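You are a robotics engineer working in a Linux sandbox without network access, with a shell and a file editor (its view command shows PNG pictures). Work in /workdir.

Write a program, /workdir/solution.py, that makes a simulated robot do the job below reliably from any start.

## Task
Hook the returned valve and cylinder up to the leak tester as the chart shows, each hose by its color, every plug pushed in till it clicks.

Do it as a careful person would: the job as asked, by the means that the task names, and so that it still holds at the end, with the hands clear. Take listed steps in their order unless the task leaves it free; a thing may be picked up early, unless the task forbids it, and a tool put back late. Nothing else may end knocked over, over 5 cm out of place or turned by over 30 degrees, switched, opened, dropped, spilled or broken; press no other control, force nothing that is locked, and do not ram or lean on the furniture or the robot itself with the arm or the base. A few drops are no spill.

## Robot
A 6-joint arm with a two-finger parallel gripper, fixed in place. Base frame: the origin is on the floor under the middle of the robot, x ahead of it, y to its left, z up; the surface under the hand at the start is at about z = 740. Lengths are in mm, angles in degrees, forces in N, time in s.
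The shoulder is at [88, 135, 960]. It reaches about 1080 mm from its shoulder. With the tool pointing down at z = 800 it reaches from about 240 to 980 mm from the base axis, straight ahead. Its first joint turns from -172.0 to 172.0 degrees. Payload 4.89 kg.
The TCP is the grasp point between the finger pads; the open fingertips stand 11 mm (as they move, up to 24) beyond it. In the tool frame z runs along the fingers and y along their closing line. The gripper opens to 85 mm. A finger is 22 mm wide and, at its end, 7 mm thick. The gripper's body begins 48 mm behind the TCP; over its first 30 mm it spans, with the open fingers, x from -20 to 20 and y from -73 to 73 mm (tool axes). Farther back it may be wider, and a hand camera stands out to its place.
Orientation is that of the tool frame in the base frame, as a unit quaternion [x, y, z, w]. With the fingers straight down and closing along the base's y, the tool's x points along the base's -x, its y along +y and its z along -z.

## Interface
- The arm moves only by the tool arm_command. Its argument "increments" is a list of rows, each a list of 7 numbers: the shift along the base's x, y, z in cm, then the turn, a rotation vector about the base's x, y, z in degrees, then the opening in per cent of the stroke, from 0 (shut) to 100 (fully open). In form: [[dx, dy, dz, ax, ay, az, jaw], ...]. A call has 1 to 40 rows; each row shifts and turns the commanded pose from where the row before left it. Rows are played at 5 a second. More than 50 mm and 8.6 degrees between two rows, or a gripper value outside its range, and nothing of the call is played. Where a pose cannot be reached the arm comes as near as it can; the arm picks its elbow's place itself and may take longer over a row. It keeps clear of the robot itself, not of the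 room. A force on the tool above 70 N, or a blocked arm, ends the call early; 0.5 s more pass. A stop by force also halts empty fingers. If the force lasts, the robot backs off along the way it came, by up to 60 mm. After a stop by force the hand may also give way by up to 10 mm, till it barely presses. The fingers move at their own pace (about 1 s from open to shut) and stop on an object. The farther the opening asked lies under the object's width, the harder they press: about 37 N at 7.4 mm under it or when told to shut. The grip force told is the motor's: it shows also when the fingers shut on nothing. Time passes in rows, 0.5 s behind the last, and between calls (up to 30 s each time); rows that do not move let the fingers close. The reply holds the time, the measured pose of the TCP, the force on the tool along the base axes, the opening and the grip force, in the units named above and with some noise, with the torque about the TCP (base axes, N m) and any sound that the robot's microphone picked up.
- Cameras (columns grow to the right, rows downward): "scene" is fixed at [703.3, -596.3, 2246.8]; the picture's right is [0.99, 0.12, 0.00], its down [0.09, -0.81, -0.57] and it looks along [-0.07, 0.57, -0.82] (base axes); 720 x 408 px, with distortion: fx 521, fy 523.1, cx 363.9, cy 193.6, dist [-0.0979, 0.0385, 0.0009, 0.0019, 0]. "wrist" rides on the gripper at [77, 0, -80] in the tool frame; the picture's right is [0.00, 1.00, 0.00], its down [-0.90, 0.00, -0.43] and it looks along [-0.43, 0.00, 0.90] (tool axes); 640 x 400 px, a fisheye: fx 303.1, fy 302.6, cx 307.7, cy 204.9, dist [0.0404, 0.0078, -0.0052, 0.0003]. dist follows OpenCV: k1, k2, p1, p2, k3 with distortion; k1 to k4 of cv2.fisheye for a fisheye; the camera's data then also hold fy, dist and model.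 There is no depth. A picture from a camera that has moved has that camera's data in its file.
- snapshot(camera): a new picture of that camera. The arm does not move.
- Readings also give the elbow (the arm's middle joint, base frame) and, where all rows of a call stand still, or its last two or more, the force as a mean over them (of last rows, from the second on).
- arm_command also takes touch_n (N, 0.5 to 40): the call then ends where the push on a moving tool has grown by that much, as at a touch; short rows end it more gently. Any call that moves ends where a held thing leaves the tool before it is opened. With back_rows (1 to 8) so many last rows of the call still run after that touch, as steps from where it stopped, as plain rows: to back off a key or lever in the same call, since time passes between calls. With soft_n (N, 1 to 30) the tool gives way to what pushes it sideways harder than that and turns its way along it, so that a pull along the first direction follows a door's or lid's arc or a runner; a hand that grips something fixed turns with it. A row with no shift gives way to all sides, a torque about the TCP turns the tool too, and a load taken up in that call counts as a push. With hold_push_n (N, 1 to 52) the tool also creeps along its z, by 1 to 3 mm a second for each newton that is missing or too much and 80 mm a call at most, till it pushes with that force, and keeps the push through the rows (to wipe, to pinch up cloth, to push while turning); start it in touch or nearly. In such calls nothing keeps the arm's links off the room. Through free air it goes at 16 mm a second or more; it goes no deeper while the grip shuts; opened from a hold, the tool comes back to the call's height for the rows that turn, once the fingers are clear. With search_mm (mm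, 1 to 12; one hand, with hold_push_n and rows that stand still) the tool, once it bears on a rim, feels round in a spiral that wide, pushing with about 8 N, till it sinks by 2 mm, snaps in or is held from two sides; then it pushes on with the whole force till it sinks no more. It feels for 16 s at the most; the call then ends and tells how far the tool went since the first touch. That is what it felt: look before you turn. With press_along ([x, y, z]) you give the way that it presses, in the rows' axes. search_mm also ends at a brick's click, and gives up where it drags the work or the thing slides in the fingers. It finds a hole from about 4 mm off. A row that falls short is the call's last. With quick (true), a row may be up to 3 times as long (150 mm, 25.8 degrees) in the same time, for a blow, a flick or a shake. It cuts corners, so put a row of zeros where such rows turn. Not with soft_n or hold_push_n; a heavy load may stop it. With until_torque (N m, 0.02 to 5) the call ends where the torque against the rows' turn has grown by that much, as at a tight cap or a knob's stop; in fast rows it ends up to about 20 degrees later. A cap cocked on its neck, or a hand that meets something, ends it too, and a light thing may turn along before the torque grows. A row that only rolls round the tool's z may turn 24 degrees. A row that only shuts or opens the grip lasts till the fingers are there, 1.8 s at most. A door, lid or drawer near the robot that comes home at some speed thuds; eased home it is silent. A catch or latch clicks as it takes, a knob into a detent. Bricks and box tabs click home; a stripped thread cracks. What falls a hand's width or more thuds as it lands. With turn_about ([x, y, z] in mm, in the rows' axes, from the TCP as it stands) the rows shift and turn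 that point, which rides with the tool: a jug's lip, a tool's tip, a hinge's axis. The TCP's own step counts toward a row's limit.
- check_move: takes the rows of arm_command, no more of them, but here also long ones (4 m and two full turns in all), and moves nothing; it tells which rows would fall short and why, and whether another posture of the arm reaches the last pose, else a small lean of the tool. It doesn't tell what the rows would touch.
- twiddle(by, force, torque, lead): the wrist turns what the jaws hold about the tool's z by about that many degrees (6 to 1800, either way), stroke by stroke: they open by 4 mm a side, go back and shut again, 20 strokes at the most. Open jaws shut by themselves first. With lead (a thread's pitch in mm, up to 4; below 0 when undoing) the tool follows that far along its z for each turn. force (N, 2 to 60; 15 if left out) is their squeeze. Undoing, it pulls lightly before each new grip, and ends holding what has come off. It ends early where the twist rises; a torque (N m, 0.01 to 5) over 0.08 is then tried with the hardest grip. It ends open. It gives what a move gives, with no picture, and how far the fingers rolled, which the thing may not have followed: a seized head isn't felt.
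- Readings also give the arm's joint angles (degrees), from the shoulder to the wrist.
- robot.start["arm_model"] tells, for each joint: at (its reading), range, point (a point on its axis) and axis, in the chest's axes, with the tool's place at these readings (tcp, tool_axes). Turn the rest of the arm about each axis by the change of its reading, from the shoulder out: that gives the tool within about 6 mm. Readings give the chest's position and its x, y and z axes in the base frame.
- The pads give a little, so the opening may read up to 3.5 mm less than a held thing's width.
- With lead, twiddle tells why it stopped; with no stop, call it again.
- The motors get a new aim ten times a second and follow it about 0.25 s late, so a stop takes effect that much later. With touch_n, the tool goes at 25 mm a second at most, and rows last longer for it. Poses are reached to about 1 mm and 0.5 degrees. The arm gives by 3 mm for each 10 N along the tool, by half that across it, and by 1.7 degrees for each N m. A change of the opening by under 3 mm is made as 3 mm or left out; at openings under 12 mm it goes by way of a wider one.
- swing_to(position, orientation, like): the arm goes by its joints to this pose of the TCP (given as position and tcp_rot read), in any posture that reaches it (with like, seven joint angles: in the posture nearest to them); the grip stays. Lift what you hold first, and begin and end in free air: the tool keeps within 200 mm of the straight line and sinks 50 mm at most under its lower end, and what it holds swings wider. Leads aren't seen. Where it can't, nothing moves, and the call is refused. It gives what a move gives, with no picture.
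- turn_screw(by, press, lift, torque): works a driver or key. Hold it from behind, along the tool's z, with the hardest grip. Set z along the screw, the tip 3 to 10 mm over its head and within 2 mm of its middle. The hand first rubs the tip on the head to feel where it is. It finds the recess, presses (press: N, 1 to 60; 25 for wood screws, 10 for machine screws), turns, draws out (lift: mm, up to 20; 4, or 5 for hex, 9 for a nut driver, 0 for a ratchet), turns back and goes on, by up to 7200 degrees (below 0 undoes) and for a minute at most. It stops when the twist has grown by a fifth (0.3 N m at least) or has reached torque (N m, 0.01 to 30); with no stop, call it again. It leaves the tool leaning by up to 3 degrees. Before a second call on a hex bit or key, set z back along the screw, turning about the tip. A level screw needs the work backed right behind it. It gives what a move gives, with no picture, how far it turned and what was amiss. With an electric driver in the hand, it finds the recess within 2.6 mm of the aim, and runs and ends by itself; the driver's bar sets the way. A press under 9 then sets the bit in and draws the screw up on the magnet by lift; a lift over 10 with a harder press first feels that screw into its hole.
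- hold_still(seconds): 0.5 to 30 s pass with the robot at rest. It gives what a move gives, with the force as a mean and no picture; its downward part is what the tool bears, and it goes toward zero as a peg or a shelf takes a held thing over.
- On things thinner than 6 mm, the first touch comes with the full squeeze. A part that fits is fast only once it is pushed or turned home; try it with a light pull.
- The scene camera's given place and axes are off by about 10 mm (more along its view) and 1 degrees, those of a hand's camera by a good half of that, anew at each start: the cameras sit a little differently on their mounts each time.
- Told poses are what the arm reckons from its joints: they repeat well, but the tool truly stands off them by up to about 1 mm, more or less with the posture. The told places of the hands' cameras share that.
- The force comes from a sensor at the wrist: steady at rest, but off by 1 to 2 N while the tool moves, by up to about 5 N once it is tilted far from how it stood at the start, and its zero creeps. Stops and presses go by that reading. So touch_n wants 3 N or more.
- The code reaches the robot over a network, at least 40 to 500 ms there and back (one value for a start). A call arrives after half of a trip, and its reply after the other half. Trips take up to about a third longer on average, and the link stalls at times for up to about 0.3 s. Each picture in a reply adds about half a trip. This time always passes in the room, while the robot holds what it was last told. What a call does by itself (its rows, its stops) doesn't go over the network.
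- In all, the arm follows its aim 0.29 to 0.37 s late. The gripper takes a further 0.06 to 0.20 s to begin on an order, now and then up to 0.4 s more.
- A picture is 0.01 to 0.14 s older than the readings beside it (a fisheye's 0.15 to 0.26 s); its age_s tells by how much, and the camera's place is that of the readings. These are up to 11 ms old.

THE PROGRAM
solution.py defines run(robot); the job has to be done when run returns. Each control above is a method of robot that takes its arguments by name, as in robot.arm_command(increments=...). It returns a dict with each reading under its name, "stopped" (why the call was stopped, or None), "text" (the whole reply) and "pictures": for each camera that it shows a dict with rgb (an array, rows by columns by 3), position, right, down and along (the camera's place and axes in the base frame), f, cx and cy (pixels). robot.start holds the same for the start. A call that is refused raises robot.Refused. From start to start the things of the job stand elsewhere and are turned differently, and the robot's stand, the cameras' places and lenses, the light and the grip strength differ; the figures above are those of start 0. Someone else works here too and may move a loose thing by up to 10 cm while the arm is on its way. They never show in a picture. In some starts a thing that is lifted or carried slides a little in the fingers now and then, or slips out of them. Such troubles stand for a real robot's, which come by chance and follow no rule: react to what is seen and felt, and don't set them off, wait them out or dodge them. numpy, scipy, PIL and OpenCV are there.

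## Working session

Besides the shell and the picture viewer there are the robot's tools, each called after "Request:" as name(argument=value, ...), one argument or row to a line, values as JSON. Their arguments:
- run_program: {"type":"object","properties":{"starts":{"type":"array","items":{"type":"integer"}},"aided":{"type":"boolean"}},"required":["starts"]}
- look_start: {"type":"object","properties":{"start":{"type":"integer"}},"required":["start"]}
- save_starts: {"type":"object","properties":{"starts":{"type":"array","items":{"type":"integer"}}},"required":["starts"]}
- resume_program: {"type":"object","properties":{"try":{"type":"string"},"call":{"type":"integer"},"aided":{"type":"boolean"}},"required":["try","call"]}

Start 0 reads:
clock: 0.0
position: [559.5, 35.0, 1134.8]
tcp_rot: [-0.001, 1.0, -0.001, 0.001]
wrist_force: [0.0, 0.0, 0.0]
wrist_torque: [0.0, 0.0, 0.0]
grip_width: 85.2
gripper_force: 0.0
joint angles: [-11.5, -1.3, 0.0, 92.5, 91.3, 90.0, -11.5]
elbow: [51.9, 9.0, 1385.1]
chest position: [-0.1, -0.0, 959.9]
chest axes: [[1.0, 0.0, 0.0], [0.0, 1.0, 0.0], [0.0, 0.0, 1.0]]
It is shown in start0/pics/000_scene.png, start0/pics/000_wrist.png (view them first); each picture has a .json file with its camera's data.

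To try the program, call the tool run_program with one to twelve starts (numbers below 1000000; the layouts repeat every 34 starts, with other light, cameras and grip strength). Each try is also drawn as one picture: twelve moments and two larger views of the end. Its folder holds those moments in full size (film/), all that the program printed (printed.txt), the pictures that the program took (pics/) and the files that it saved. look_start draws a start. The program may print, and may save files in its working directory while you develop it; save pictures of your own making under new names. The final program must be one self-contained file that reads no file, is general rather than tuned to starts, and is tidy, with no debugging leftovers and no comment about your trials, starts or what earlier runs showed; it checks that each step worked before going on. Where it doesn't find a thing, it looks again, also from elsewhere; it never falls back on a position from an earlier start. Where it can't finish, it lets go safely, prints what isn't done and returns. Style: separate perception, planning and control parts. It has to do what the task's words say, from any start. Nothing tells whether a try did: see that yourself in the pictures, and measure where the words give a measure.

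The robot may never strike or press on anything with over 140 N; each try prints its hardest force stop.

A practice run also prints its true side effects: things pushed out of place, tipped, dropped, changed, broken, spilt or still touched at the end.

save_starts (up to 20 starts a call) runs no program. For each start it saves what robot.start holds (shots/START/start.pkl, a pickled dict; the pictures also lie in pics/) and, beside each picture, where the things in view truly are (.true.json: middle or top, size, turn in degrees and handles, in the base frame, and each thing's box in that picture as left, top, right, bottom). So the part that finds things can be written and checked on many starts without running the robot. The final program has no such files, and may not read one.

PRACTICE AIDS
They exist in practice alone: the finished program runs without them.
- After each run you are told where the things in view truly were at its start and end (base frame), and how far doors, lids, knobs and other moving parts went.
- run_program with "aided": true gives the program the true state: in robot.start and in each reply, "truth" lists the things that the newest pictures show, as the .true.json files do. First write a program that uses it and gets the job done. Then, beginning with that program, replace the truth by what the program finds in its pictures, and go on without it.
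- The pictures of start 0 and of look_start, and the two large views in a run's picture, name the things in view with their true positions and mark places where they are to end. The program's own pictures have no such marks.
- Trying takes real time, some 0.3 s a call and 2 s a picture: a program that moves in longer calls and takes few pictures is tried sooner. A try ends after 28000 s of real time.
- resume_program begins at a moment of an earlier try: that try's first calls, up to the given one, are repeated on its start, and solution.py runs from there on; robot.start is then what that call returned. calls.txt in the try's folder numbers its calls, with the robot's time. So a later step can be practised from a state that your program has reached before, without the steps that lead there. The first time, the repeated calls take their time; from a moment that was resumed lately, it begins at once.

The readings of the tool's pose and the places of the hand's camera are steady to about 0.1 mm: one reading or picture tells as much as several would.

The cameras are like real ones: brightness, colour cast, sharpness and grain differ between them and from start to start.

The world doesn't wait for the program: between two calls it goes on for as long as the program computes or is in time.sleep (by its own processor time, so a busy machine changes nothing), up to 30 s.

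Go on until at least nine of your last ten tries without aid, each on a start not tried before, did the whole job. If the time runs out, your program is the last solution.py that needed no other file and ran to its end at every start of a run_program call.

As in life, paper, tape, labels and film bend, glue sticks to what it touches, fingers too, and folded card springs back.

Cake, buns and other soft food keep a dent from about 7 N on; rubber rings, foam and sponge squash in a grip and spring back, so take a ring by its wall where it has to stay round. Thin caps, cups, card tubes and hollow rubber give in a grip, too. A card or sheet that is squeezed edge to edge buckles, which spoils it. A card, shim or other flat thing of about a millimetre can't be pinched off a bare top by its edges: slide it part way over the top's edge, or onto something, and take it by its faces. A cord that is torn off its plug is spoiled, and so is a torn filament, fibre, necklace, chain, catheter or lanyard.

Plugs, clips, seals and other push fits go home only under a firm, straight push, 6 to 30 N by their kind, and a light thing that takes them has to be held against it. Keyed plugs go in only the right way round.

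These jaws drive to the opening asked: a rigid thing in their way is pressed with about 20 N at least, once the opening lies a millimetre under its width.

```bash
cd /workdir; ls -laR . | head -50; cat start0/pics/*.json; nproc; free -g; python3 -V; pip list 2>/dev/null
```

```text
.:
total 16
drwxr-xr-x  4 agent agent 4096 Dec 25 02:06 .
drwxr-xr-x 22 root  root  4096 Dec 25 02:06 ..
drwxr-xr-x  2 agent agent 4096 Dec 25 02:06 pics
drwxr-xr-x  3 agent agent 4096 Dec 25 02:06 start0

./pics:
total 8
drwxr-xr-x 2 agent agent 4096 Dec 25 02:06 .
drwxr-xr-x 4 agent agent 4096 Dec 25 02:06 ..

./start0:
total 12
drwxr-xr-x 3 agent agent 4096 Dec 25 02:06 .
drwxr-xr-x 4 agent agent 4096 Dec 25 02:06 ..
drwxr-xr-x 2 agent agent 4096 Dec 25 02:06 pics

./start0/pics:
total 768
drwxr-xr-x 2 agent agent   4096 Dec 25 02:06 .
drwxr-xr-x 3 agent agent   4096 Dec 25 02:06 ..
-rw-r--r-- 1 agent agent    272 Jan  1  1970 000_scene.json
-rw-r--r-- 1 agent agent 432794 Jan  1  1970 000_scene.png
-rw-r--r-- 1 agent agent    269 Jan  1  1970 000_wrist.json
-rw-r--r-- 1 agent agent 335307 Jan  1  1970 000_wrist.png
{"position": [703.3, -596.3, 2246.8], "right": [0.9933, 0.1153, 0.0], "down": [0.0946, -0.8148, -0.572], "along": [-0.066, 0.5682, -0.8202], "f": 521.0, "cx": 363.9, "cy": 193.6, "fy": 523.1, "dist": [-0.0979, 0.0385, 0.0009, 0.0019, 0], "model": "radial", "age_s": 0.047}{"position": [481.9, 34.0, 1214.5], "right": [-0.0015, 1.0, -0.0002], "down": [0.9024, 0.0014, 0.4308], "along": [0.4308, 0.0005, -0.9024], "f": 303.1, "cx": 307.7, "cy": 204.9, "fy": 302.6, "dist": [0.0404, 0.0078, -0.0052, 0.0003], "model": "fisheye", "age_s": 0.201}2
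               total        used        free      shared  buff/cache   available
Mem:               3           0           3           0           0           3
Swap:              0           0           0
Python 3.13.15
```

View /workdir/start0/pics/000_scene.png

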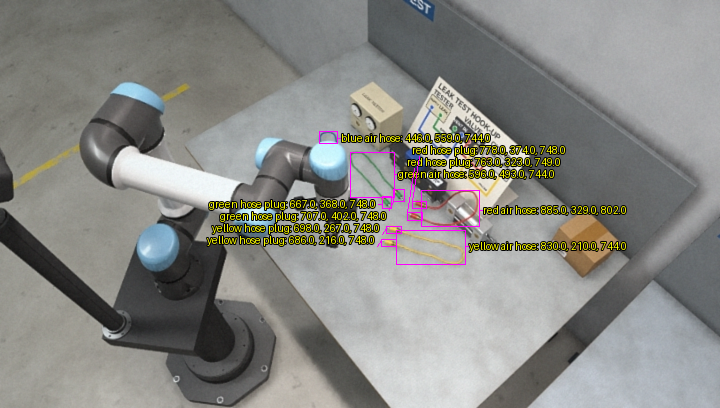

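View /workdir/start0/pics/000_wrist.png

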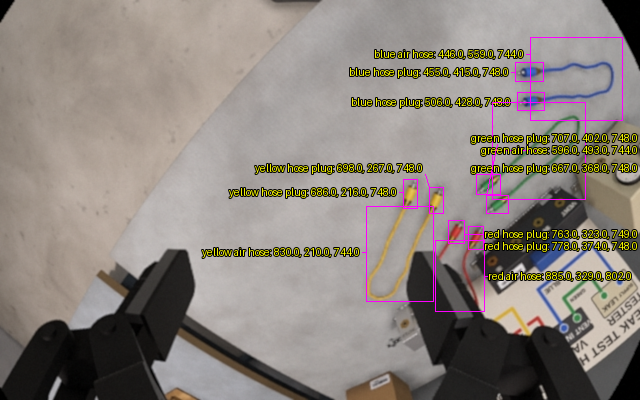

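Request:
save_starts(
  starts=[0,1,2,3,4,5,6,7,8,9,10,11,12,13,14,15,16,17,18,19],
)

```text
shots/0: start.pkl, pics/000_scene.true.json, pics/000_wrist.true.json
shots/1: start.pkl, pics/000_scene.true.json, pics/000_wrist.true.json
shots/2: start.pkl, pics/000_scene.true.json, pics/000_wrist.true.json
shots/3: start.pkl, pics/000_scene.true.json, pics/000_wrist.true.json
shots/4: start.pkl, pics/000_scene.true.json, pics/000_wrist.true.json
shots/5: start.pkl, pics/000_scene.true.json, pics/000_wrist.true.json
shots/6: start.pkl, pics/000_scene.true.json, pics/000_wrist.true.json
shots/7: start.pkl, pics/000_scene.true.json, pics/000_wrist.true.json
shots/8: start.pkl, pics/000_scene.true.json, pics/000_wrist.true.json
shots/9: start.pkl, pics/000_scene.true.json, pics/000_wrist.true.json
shots/10: start.pkl, pics/000_scene.true.json, pics/000_wrist.true.json
shots/11: start.pkl, pics/000_scene.true.json, pics/000_wrist.true.json
shots/12: start.pkl, pics/000_scene.true.json, pics/000_wrist.true.json
shots/13: start.pkl, pics/000_scene.true.json, pics/000_wrist.true.json
shots/14: start.pkl, pics/000_scene.true.json, pics/000_wrist.true.json
shots/15: start.pkl, pics/000_scene.true.json, pics/000_wrist.true.json
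shots/16: start.pkl, pics/000_scene.true.json, pics/000_wrist.true.json
shots/17: start.pkl, pics/000_scene.true.json, pics/000_wrist.true.json
shots/18: start.pkl, pics/000_scene.true.json, pics/000_wrist.true.json
shots/19: start.pkl, pics/000_scene.true.json, pics/000_wrist.true.json
```

Request:
look_start(
  start=1,
)

```text
clock: 0.0
position: [234.4, 434.2, 1105.5]
tcp_rot: [-0.001, 1.0, 0.0, 0.0]
wrist_force: [0.0, 0.0, 0.0]
wrist_torque: [0.0, 0.0, 0.0]
grip_width: 85.1
gripper_force: 0.0
joint angles: [51.5, -5.7, 0.0, 100.8, 95.2, 90.0, 51.4]
elbow: [27.9, -28.0, 1383.0]
chest position: [-0.1, 0.0, 959.9]
chest axes: [[1.0, 0.0, 0.0], [0.0, 1.0, 0.0], [0.0, 0.0, 1.0]]
pictures: runs/002_start1/pics/000_scene.png, runs/002_start1/pics/000_wrist.png
```

View /workdir/runs/002_start1/pics/000_scene.png

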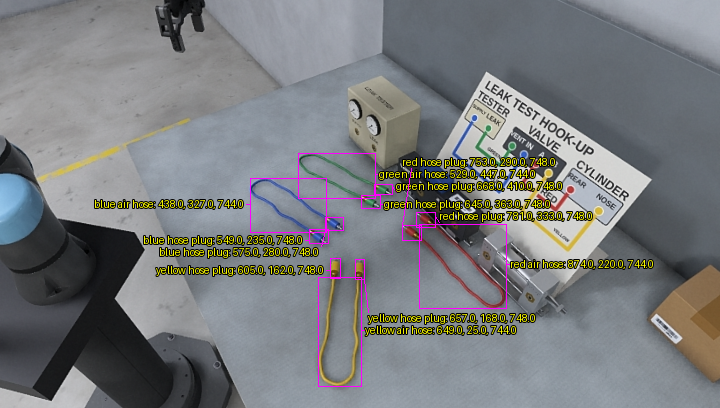

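View /workdir/runs/002_start1/pics/000_wrist.png

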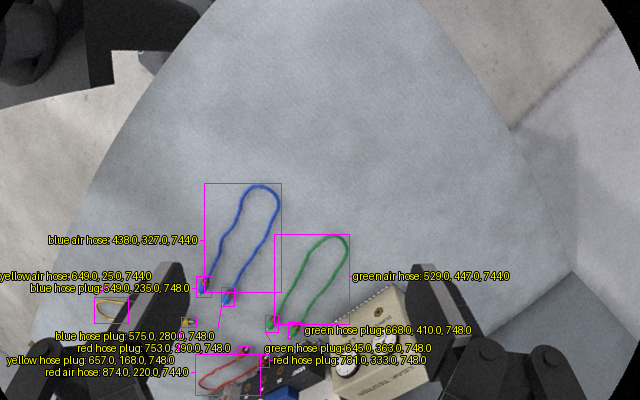

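```bash
cd /workdir; mkdir -p tools v; cat > tools/mont.py <<'E'
import sys,cv2,numpy as np
def mont(files,cols,scale=1.0,labels=None):
    ims=[cv2.imread(f) if isinstance(f,str) else f for f in files]
    ims=[cv2.resize(i,None,fx=scale,fy=scale,interpolation=cv2.INTER_CUBIC if scale>1 else cv2.INTER_AREA) for i in ims]
    h=max(i.shape[0] for i in ims);w=max(i.shape[1] for i in ims)
    rows=(len(ims)+cols-1)//cols
    o=np.zeros((h*rows,w*cols,3),np.uint8)
    for k,i in enumerate(ims):
        i=i.copy()
        l=labels[k] if labels else (files[k][-28:] if isinstance(files[k],str) else str(k))
        cv2.putText(i,str(l),(3,14),0,0.45,(0,255,255),1,cv2.LINE_AA)
        o[k//cols*h:k//cols*h+i.shape[0],k%cols*w:k%cols*w+i.shape[1]]=i
    return o
if __name__=='__main__':
    cv2.imwrite(sys.argv[1],mont(sys.argv[4:],int(sys.argv[2]),float(sys.argv[3])))
E
python3 tools/mont.py v/a.png 2 1 shots/{0,1,2,3,4,5}/pics/000_scene.png; python3 tools/mont.py v/b.png 2 1 shots/{6,7,8,9,10,11}/pics/000_scene.png;  python3 tools/mont.py v/c.png 2 1 shots/{12,13,14,15,16,17,18,19}/pics/000_scene.png
```

```text
(no output)
```

View /workdir/v/a.png

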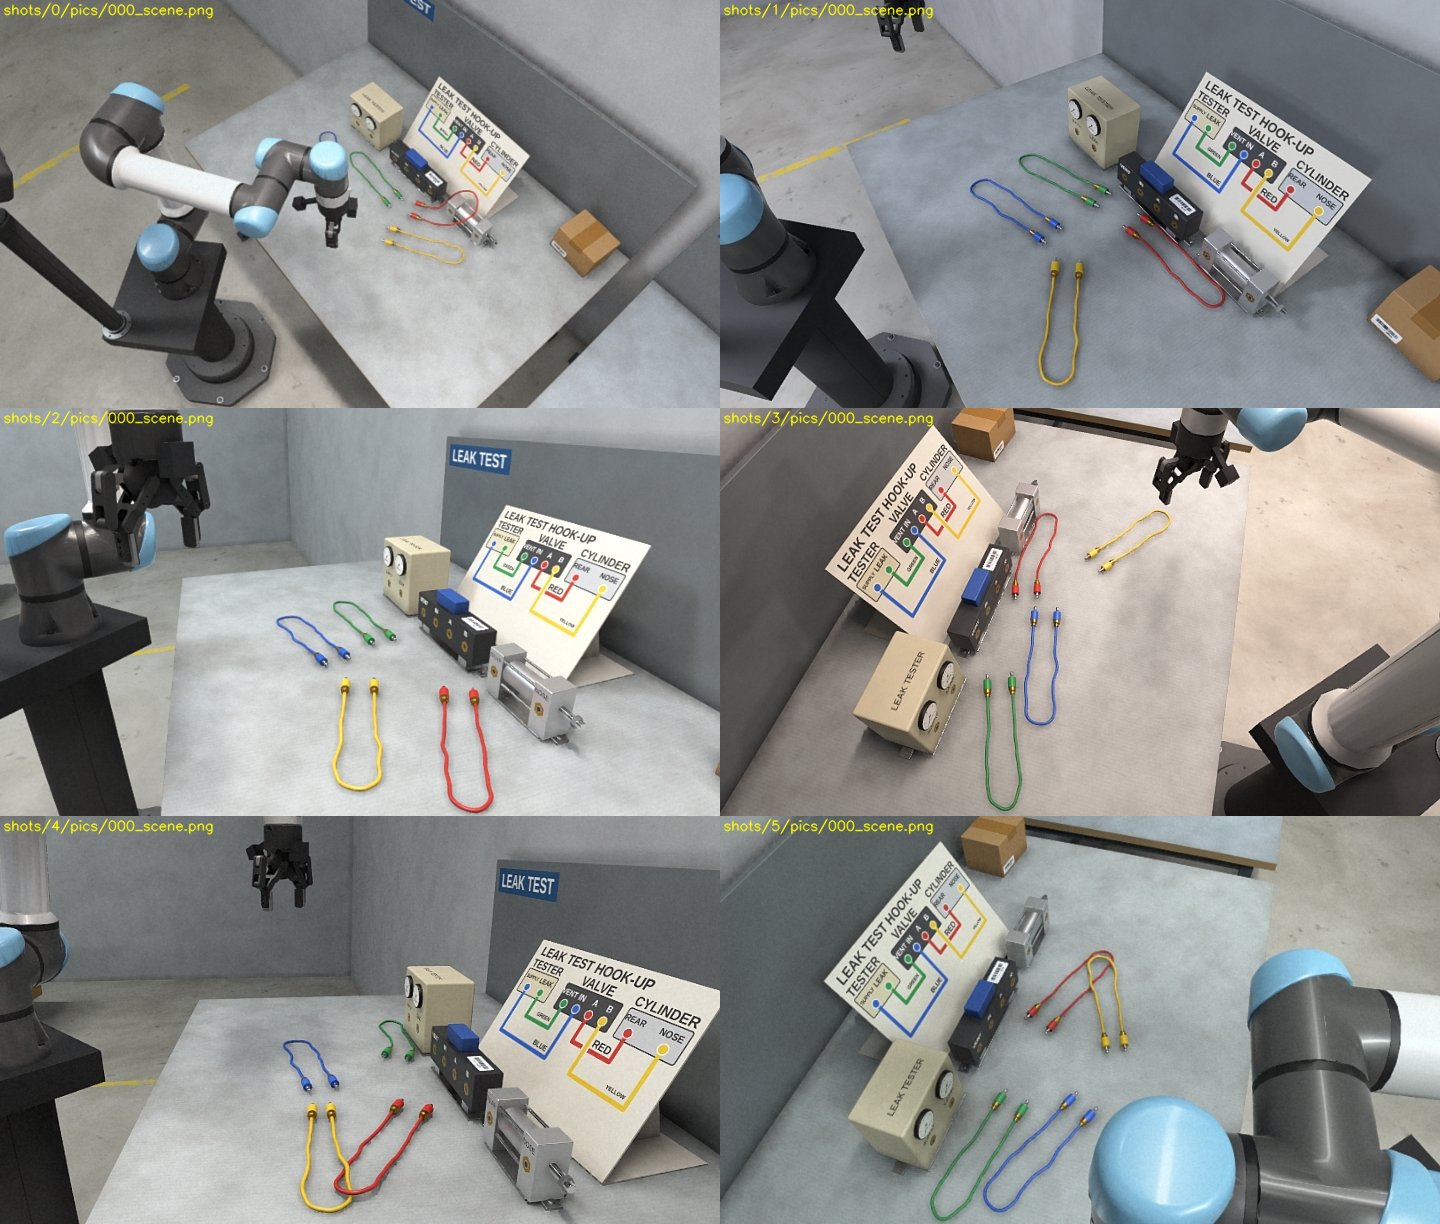

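View /workdir/v/b.png

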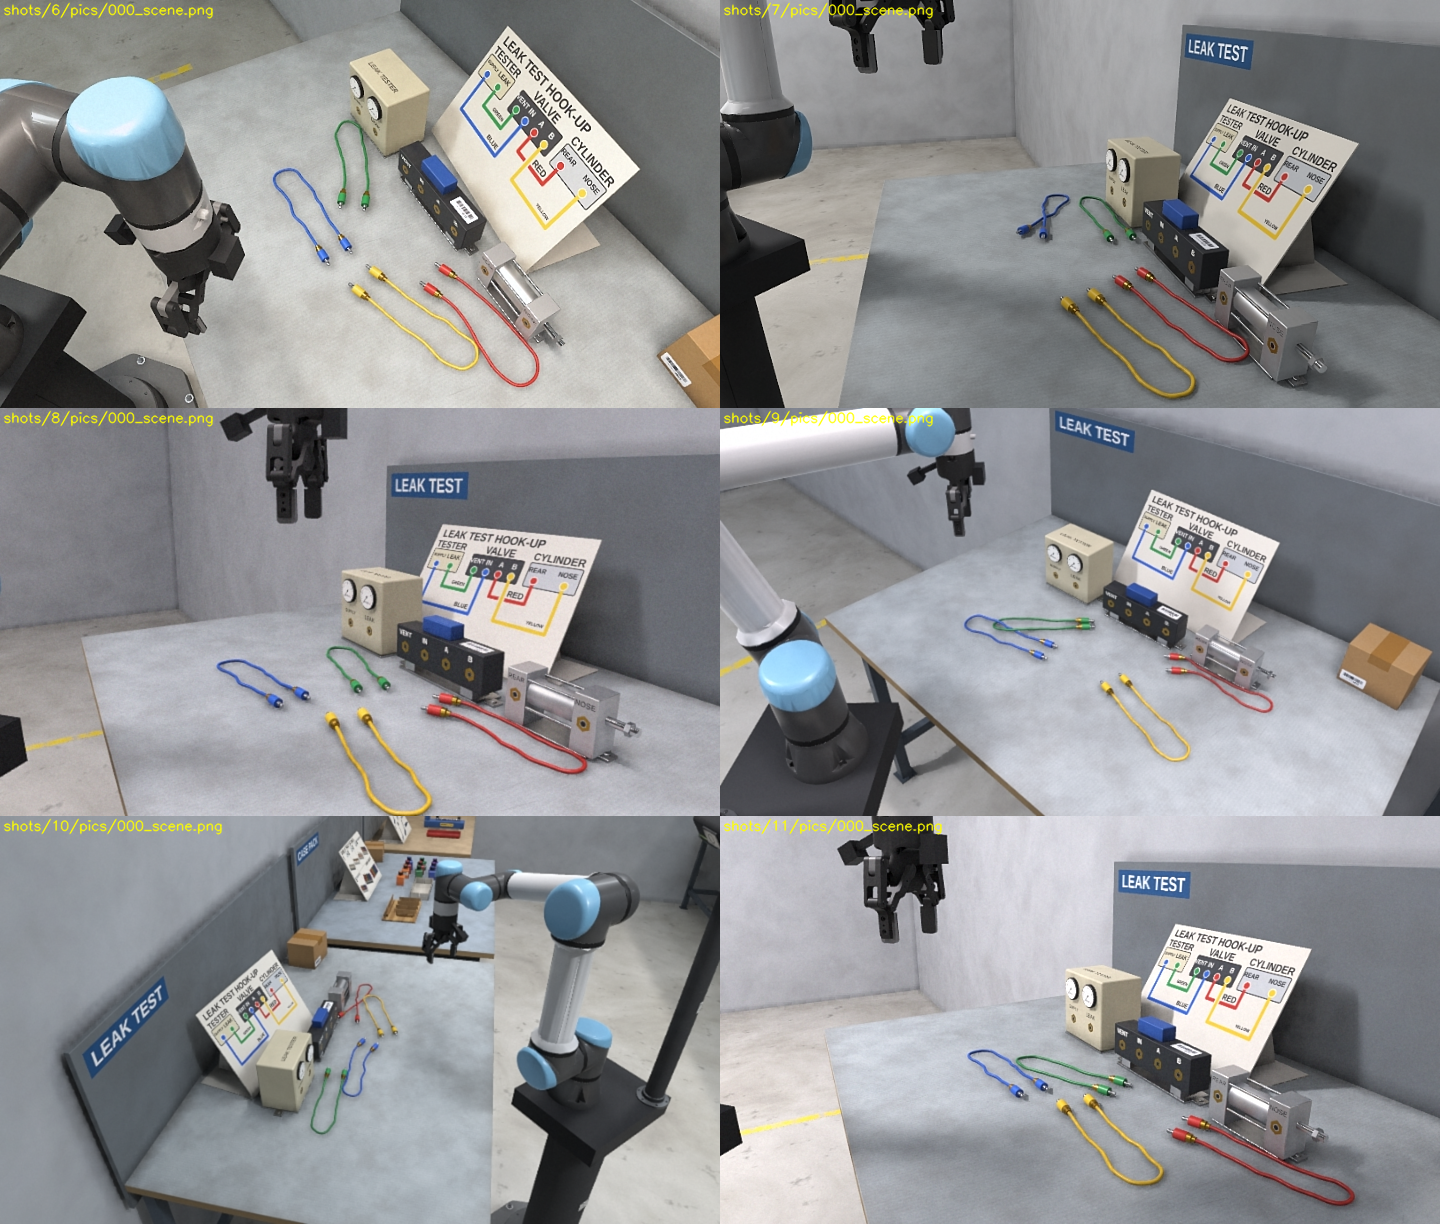

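View /workdir/v/c.png

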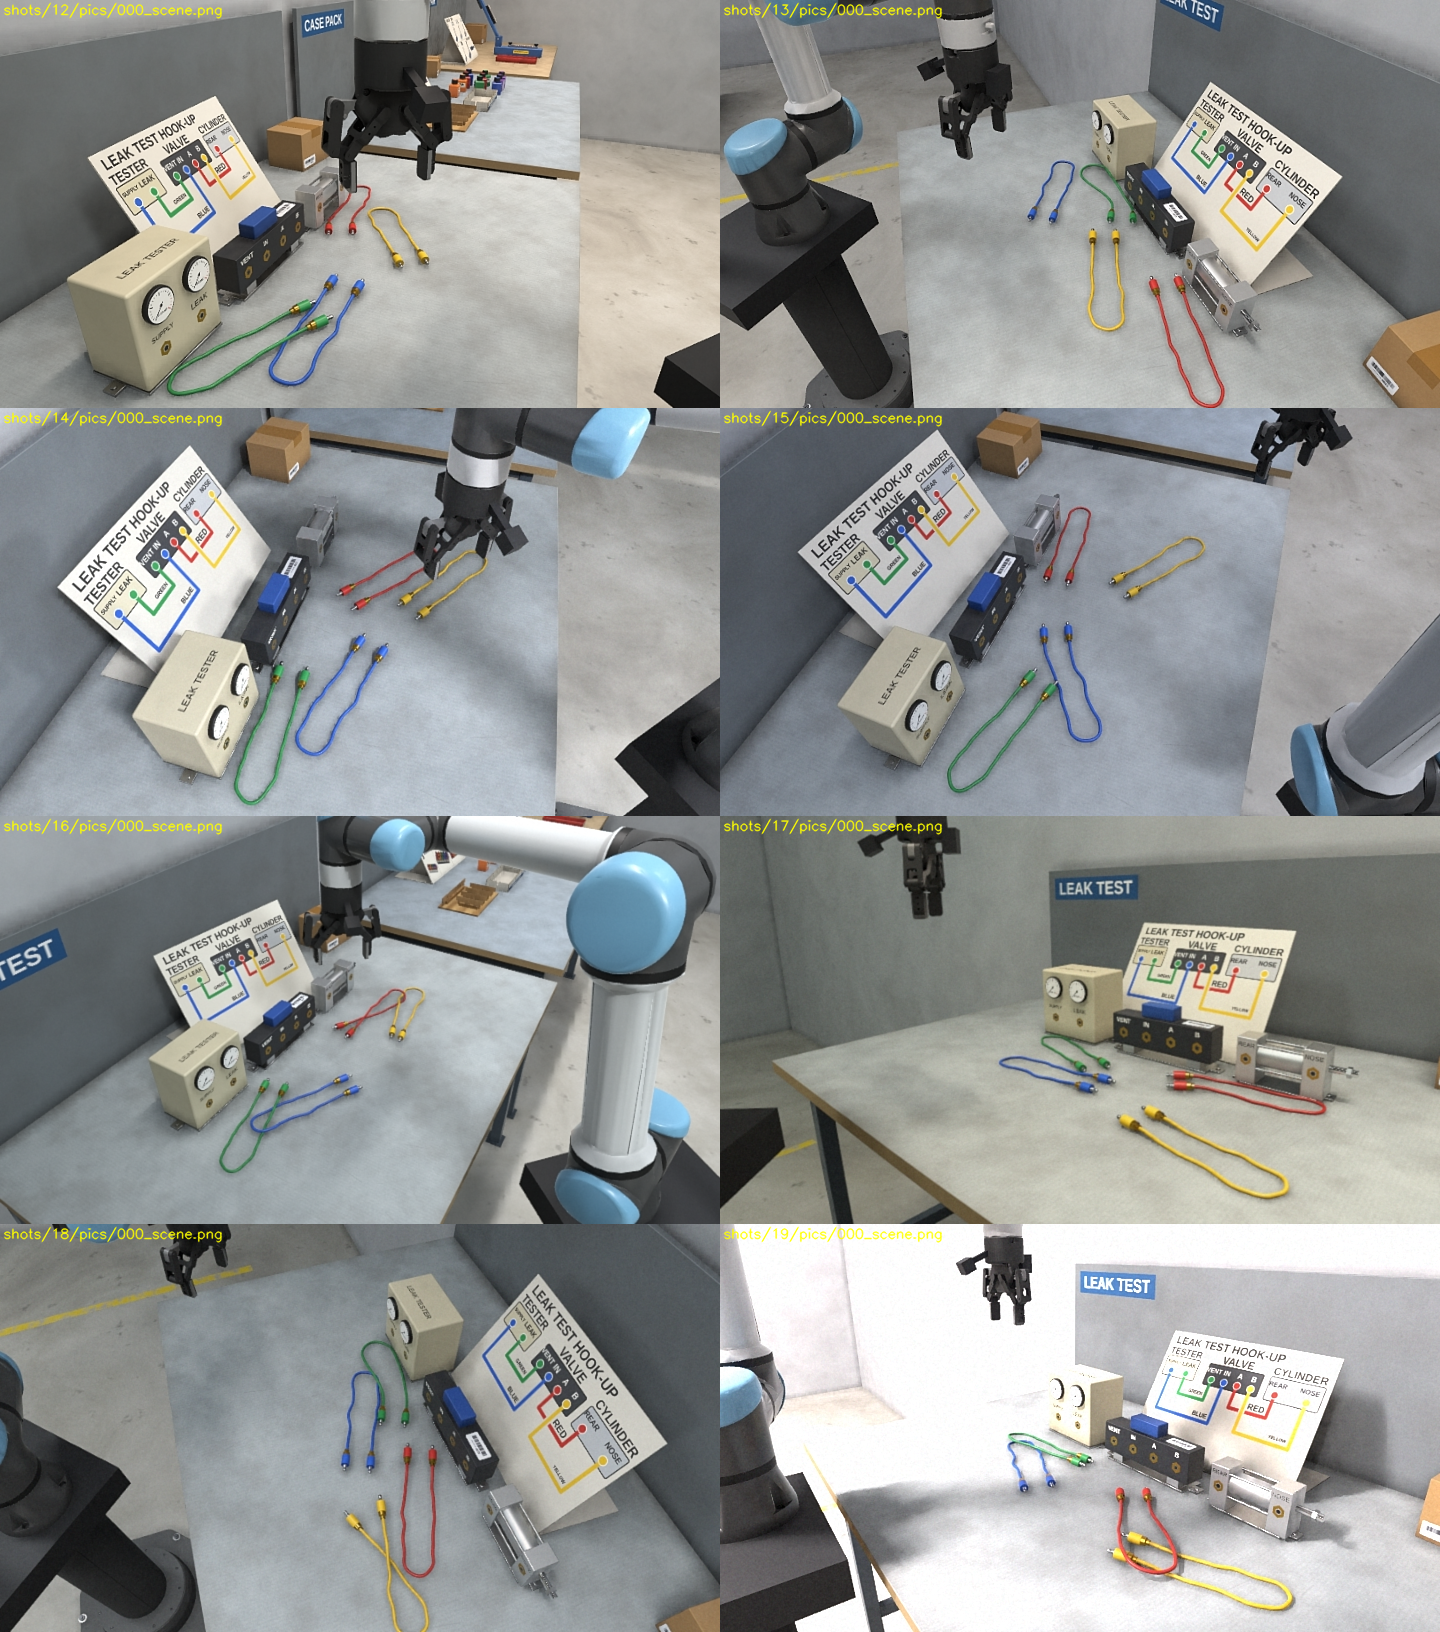

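Request:
save_starts(
  starts=[20,21,22,23,24,25,26,27,28,29,30,31,32,33,34,35,36,37,38,39],
)

```text
shots/20: start.pkl, pics/000_scene.true.json, pics/000_wrist.true.json
shots/21: start.pkl, pics/000_scene.true.json, pics/000_wrist.true.json
shots/22: start.pkl, pics/000_scene.true.json, pics/000_wrist.true.json
shots/23: start.pkl, pics/000_scene.true.json, pics/000_wrist.true.json
shots/24: start.pkl, pics/000_scene.true.json, pics/000_wrist.true.json
shots/25: start.pkl, pics/000_scene.true.json, pics/000_wrist.true.json
shots/26: start.pkl, pics/000_scene.true.json, pics/000_wrist.true.json
shots/27: start.pkl, pics/000_scene.true.json, pics/000_wrist.true.json
shots/28: start.pkl, pics/000_scene.true.json, pics/000_wrist.true.json
shots/29: start.pkl, pics/000_scene.true.json, pics/000_wrist.true.json
shots/30: start.pkl, pics/000_scene.true.json, pics/000_wrist.true.json
shots/31: start.pkl, pics/000_scene.true.json, pics/000_wrist.true.json
shots/32: start.pkl, pics/000_scene.true.json, pics/000_wrist.true.json
shots/33: start.pkl, pics/000_scene.true.json, pics/000_wrist.true.json
shots/34: start.pkl, pics/000_scene.true.json, pics/000_wrist.true.json
shots/35: start.pkl, pics/000_scene.true.json, pics/000_wrist.true.json
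shots/36: start.pkl, pics/000_scene.true.json, pics/000_wrist.true.json
shots/37: start.pkl, pics/000_scene.true.json, pics/000_wrist.true.json
shots/38: start.pkl, pics/000_scene.true.json, pics/000_wrist.true.json
shots/39: start.pkl, pics/000_scene.true.json, pics/000_wrist.true.json
```

```bash
cd /workdir; python3 tools/mont.py v/a.png 2 1 shots/{20,21,22,23,24,25,26,27}/pics/000_scene.png; python3 tools/mont.py v/b.png 2 1 shots/{28,29,30,31,32,33,34,35}/pics/000_scene.png;  python3 tools/mont.py v/c.png 3 0.75 shots/{2,3,4,5,6,7,8,9,10,11,12,13,14,15,19}/pics/000_wrist.png
python3 - <<'E'
import pickle,json,numpy as np
for s in range(40):
    d=pickle.load(open(f'shots/{s}/start.pkl','rb'))
    t=json.load(open(f'shots/{s}/pics/000_scene.true.json'))['things']
    w=d['pictures']['wrist']
    P=np.array([x['centre'] for x in t if 'plug' in x['name']])
    print(s,d['position'],np.round(d['tcp_rot'],2),d['joint angles'],d['chest position'],P.mean(0).round(), round(w['f']),w['rgb'].shape,w['model'],set(x['name'] for x in t if 'hose' not in x['name']))
E
```

```text
0 [559.5, 35.0, 1134.8] [-0.  1. -0.  0.] [-11.5, -1.3, 0.0, 92.5, 91.3, 90.0, -11.5] [-0.1, -0.0, 959.9] [658. 349. 748.] 303 (400, 640, 3) fisheye set()
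1 [234.4, 434.2, 1105.5] [-0.  1.  0.  0.] [51.5, -5.7, 0.0, 100.8, 95.2, 90.0, 51.4] [-0.1, 0.0, 959.9] [654. 280. 748.] 303 (400, 640, 3) fisheye set()
2 [529.7, -99.0, 1052.2] [0. 1. 0. 0.] [-28.1, -2.8, 0.0, 106.1, 103.3, 90.0, -28.1] [0.0, -0.1, 960.0] [667. 252. 748.] 303 (400, 640, 3) fisheye set()
3 [557.0, 81.0, 1046.7] [0. 1. 0. 0.] [-6.2, 0.7, 0.0, 103.5, 104.3, 90.0, -6.2] [-0.1, -0.0, 959.9] [618. 365. 748.] 303 (400, 640, 3) fisheye set()
4 [346.8, 450.7, 1063.1] [0. 1. 0. 0.] [43.0, 4.5, 0.0, 97.1, 101.5, 90.0, 42.9] [0.0, 0.1, 960.0] [585. 406. 748.] 303 (400, 640, 3) fisheye set()
5 [188.7, 400.4, 1125.9] [0. 1. 0. 0.] [53.6, -12.7, 0.0, 103.7, 91.0, 90.0, 53.6] [0.0, 0.0, 960.0] [621. 280. 748.] 303 (400, 640, 3) fisheye set()
6 [536.9, 114.2, 1074.8] [ 0.  1.  0. -0.] [-2.4, -1.9, 0.0, 101.8, 99.9, 90.0, -2.3] [0.0, -0.1, 960.1] [661. 407. 748.] 303 (400, 640, 3) fisheye set()
7 [567.1, 42.5, 1145.8] [-0.  1.  0.  0.] [-10.5, -0.2, 0.0, 89.7, 89.6, 90.0, -10.5] [0.0, -0.0, 960.0] [611. 416. 748.] 303 (400, 640, 3) fisheye set()
8 [534.1, 227.1, 1067.2] [-0.  1.  0.  0.] [10.9, 3.1, 0.0, 98.0, 101.3, 90.1, 10.8] [-0.2, -0.0, 959.9] [566. 416. 748.] 303 (400, 640, 3) fisheye set()
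9 [310.8, 324.0, 1121.5] [-0.  1.  0.  0.] [33.2, -14.3, 0.0, 105.5, 91.3, 90.0, 33.1] [0.1, -0.1, 960.1] [617. 332. 748.] 303 (400, 640, 3) fisheye set()
10 [551.7, 99.4, 1041.5] [-0.  1.  0.  0.] [-4.1, 0.6, 0.0, 104.4, 105.0, 90.0, -4.1] [0.1, 0.1, 960.1] [652. 341. 748.] 303 (400, 640, 3) fisheye set()
11 [468.5, 196.3, 1071.3] [0. 1. 0. 0.] [8.5, -7.2, 0.0, 107.3, 100.1, 90.0, 8.4] [-0.1, -0.1, 959.8] [677. 415. 748.] 303 (400, 640, 3) fisheye set()
12 [327.7, 472.1, 1055.4] [0. 1. 0. 0.] [46.2, 5.9, 0.0, 96.7, 102.6, 90.0, 46.2] [-0.0, -0.0, 959.9] [612. 401. 748.] 303 (400, 640, 3) fisheye set()
13 [552.3, 93.5, 1082.1] [0. 1. 0. 0.] [-4.8, -0.6, 0.0, 99.5, 98.9, 90.0, -4.7] [0.1, -0.1, 959.9] [685. 306. 748.] 303 (400, 640, 3) fisheye set()
14 [460.3, 319.0, 1055.1] [-0.  1.  0. -0.] [23.4, 1.6, 0.0, 101.3, 102.9, 90.0, 23.3] [-0.0, 0.1, 960.0] [627. 387. 748.] 303 (400, 640, 3) fisheye set()
15 [555.4, -76.1, 1088.8] [0. 1. 0. 0.] [-24.3, -0.7, 0.0, 98.7, 98.0, 90.0, -24.3] [0.1, 0.1, 960.0] [657. 295. 748.] 303 (400, 640, 3) fisheye set()
16 [491.6, 403.9, 1115.5] [0. 1. 0. 0.] [30.0, 11.4, 0.0, 81.4, 92.8, 90.0, 30.0] [-0.0, 0.0, 960.0] [622. 379. 748.] 303 (400, 640, 3) fisheye set()
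17 [383.3, 244.5, 1068.4] [0. 1. 0. 0.] [17.8, -14.3, 0.0, 113.3, 99.0, 90.0, 17.7] [0.2, -0.1, 959.9] [696. 296. 748.] 303 (400, 640, 3) fisheye set()
18 [251.1, 422.6, 1078.7] [0. 1. 0. 0.] [48.8, -5.9, 0.0, 105.1, 99.3, 89.8, 48.8] [-0.2, 0.1, 959.9] [618. 402. 748.] 303 (400, 640, 3) fisheye set()
19 [556.7, -0.5, 1069.3] [ 0.  1.  0. -0.] [-15.7, -0.9, 0.0, 101.7, 100.8, 90.0, -15.7] [0.2, 0.0, 960.2] [ 611. -205.  748.] 303 (400, 640, 3) fisheye set()
20 [469.4, 173.1, 1135.9] [0. 1. 0. 0.] [5.4, -9.3, 0.0, 99.5, 90.3, 90.0, 5.3] [0.0, -0.1, 960.1] [621. 276. 748.] 303 (400, 640, 3) fisheye set()
21 [548.2, 115.9, 1132.9] [0. 1. 0. 0.] [-2.1, -1.1, 0.0, 92.5, 91.4, 90.0, -2.1] [0.1, 0.0, 960.0] [ 604. -111.  748.] 303 (400, 640, 3) fisheye set()
22 [563.5, 23.3, 1056.7] [0. 1. 0. 0.] [-12.8, 0.4, 0.0, 102.3, 102.7, 90.0, -12.7] [-0.1, -0.2, 960.0] [565. 353. 748.] 303 (400, 640, 3) fisheye set()
23 [443.3, -79.8, 1064.4] [-0.  1. -0.  0.] [-31.7, -16.3, 0.0, 115.4, 99.1, 90.1, -31.8] [-0.1, 0.1, 960.1] [739. 306. 748.] 303 (400, 640, 3) fisheye set()
24 [109.3, 564.9, 1143.8] [0. 1. 0. 0.] [71.3, 7.9, 0.0, 81.3, 89.3, 90.0, 71.3] [0.1, -0.1, 959.9] [260. 615. 748.] 303 (400, 640, 3) fisheye set()
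25 [261.4, 479.3, 1043.3] [-0.  1.  0.  0.] [52.3, 3.1, 0.0, 101.5, 104.6, 90.0, 52.2] [-0.0, 0.1, 960.1] [620. 332. 748.] 303 (400, 640, 3) fisheye set()
26 [395.6, 183.9, 1075.0] [ 0.  1. -0.  0.] [8.3, -17.9, 0.0, 114.9, 97.1, 90.1, 8.3] [0.0, 0.1, 960.0] [622. 356. 748.] 303 (400, 640, 3) fisheye set()
27 [379.8, 243.0, 1122.5] [0. 1. 0. 0.] [17.7, -15.6, 0.0, 106.3, 90.9, 90.0, 17.7] [-0.0, 0.3, 959.9] [593. 322. 748.] 303 (400, 640, 3) fisheye set()
28 [513.4, -174.2, 1039.9] [0. 1. 0. 0.] [-37.0, -1.5, 0.0, 106.8, 105.2, 90.0, -37.1] [0.0, 0.0, 960.0] [758. 248. 748.] 303 (400, 640, 3) fisheye set()
29 [557.7, -58.1, 1108.1] [ 0.  1.  0. -0.] [-22.2, -1.0, 0.0, 96.1, 95.0, 90.0, -22.1] [-0.0, -0.1, 959.9] [614. 344. 748.] 303 (400, 640, 3) fisheye set()
30 [117.5, 434.7, 1093.0] [0. 1. 0. 0.] [64.7, -9.8, 0.0, 106.2, 96.4, 90.0, 64.7] [-0.3, -0.0, 960.0] [656. 434. 748.] 303 (400, 640, 3) fisheye set()
31 [524.7, 197.2, 1056.6] [0. 1. 0. 0.] [7.6, 0.6, 0.0, 102.2, 102.7, 90.0, 7.6] [0.1, -0.0, 960.0] [ 604. -232.  748.] 303 (400, 640, 3) fisheye set()
32 [511.1, 225.1, 1127.4] [0. 1. 0. 0.] [11.1, -0.8, 0.0, 93.0, 92.2, 90.0, 11.1] [0.0, 0.0, 960.1] [640. 261. 748.] 303 (400, 640, 3) fisheye set()
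33 [390.2, 289.0, 1088.0] [0. 1. 0. 0.] [23.4, -9.6, 0.0, 106.8, 97.2, 90.0, 23.4] [-0.0, 0.0, 959.9] [669. 273. 748.] 303 (400, 640, 3) fisheye set()
34 [482.9, 93.4, 1130.6] [-0.  1.  0.  0.] [-5.6, -10.9, 0.0, 101.6, 90.7, 90.0, -5.6] [-0.1, -0.0, 960.0] [657. 349. 748.] 303 (400, 640, 3) fisheye set()
35 [366.3, 291.4, 1112.6] [0. 1. 0. 0.] [25.1, -12.3, 0.0, 105.4, 93.0, 90.0, 25.1] [0.0, -0.1, 959.9] [654. 280. 748.] 303 (400, 640, 3) fisheye set()
36 [365.6, 246.0, 1042.6] [0. 1. 0. 0.] [18.9, -15.5, 0.0, 118.0, 102.5, 90.0, 18.9] [0.1, 0.1, 960.0] [668. 252. 748.] 303 (400, 640, 3) fisheye set()
37 [187.5, 396.8, 1040.5] [-0.  1.  0. -0.] [53.4, -11.7, 0.0, 115.5, 103.8, 89.9, 53.3] [-0.0, 0.0, 960.1] [618. 365. 748.] 303 (400, 640, 3) fisheye set()
38 [396.8, 465.3, 1120.9] [-0.  1. -0.  0.] [40.6, 9.1, 0.0, 83.4, 92.4, 90.1, 40.6] [0.0, 0.0, 960.1] [586. 406. 748.] 303 (400, 640, 3) fisheye set()
39 [535.8, -164.2, 1112.5] [ 0.  1. -0.  0.] [-34.4, -0.7, 0.0, 95.2, 94.5, 90.1, -34.5] [-0.1, -0.1, 960.1] [621. 280. 748.] 303 (400, 640, 3) fisheye set()
```

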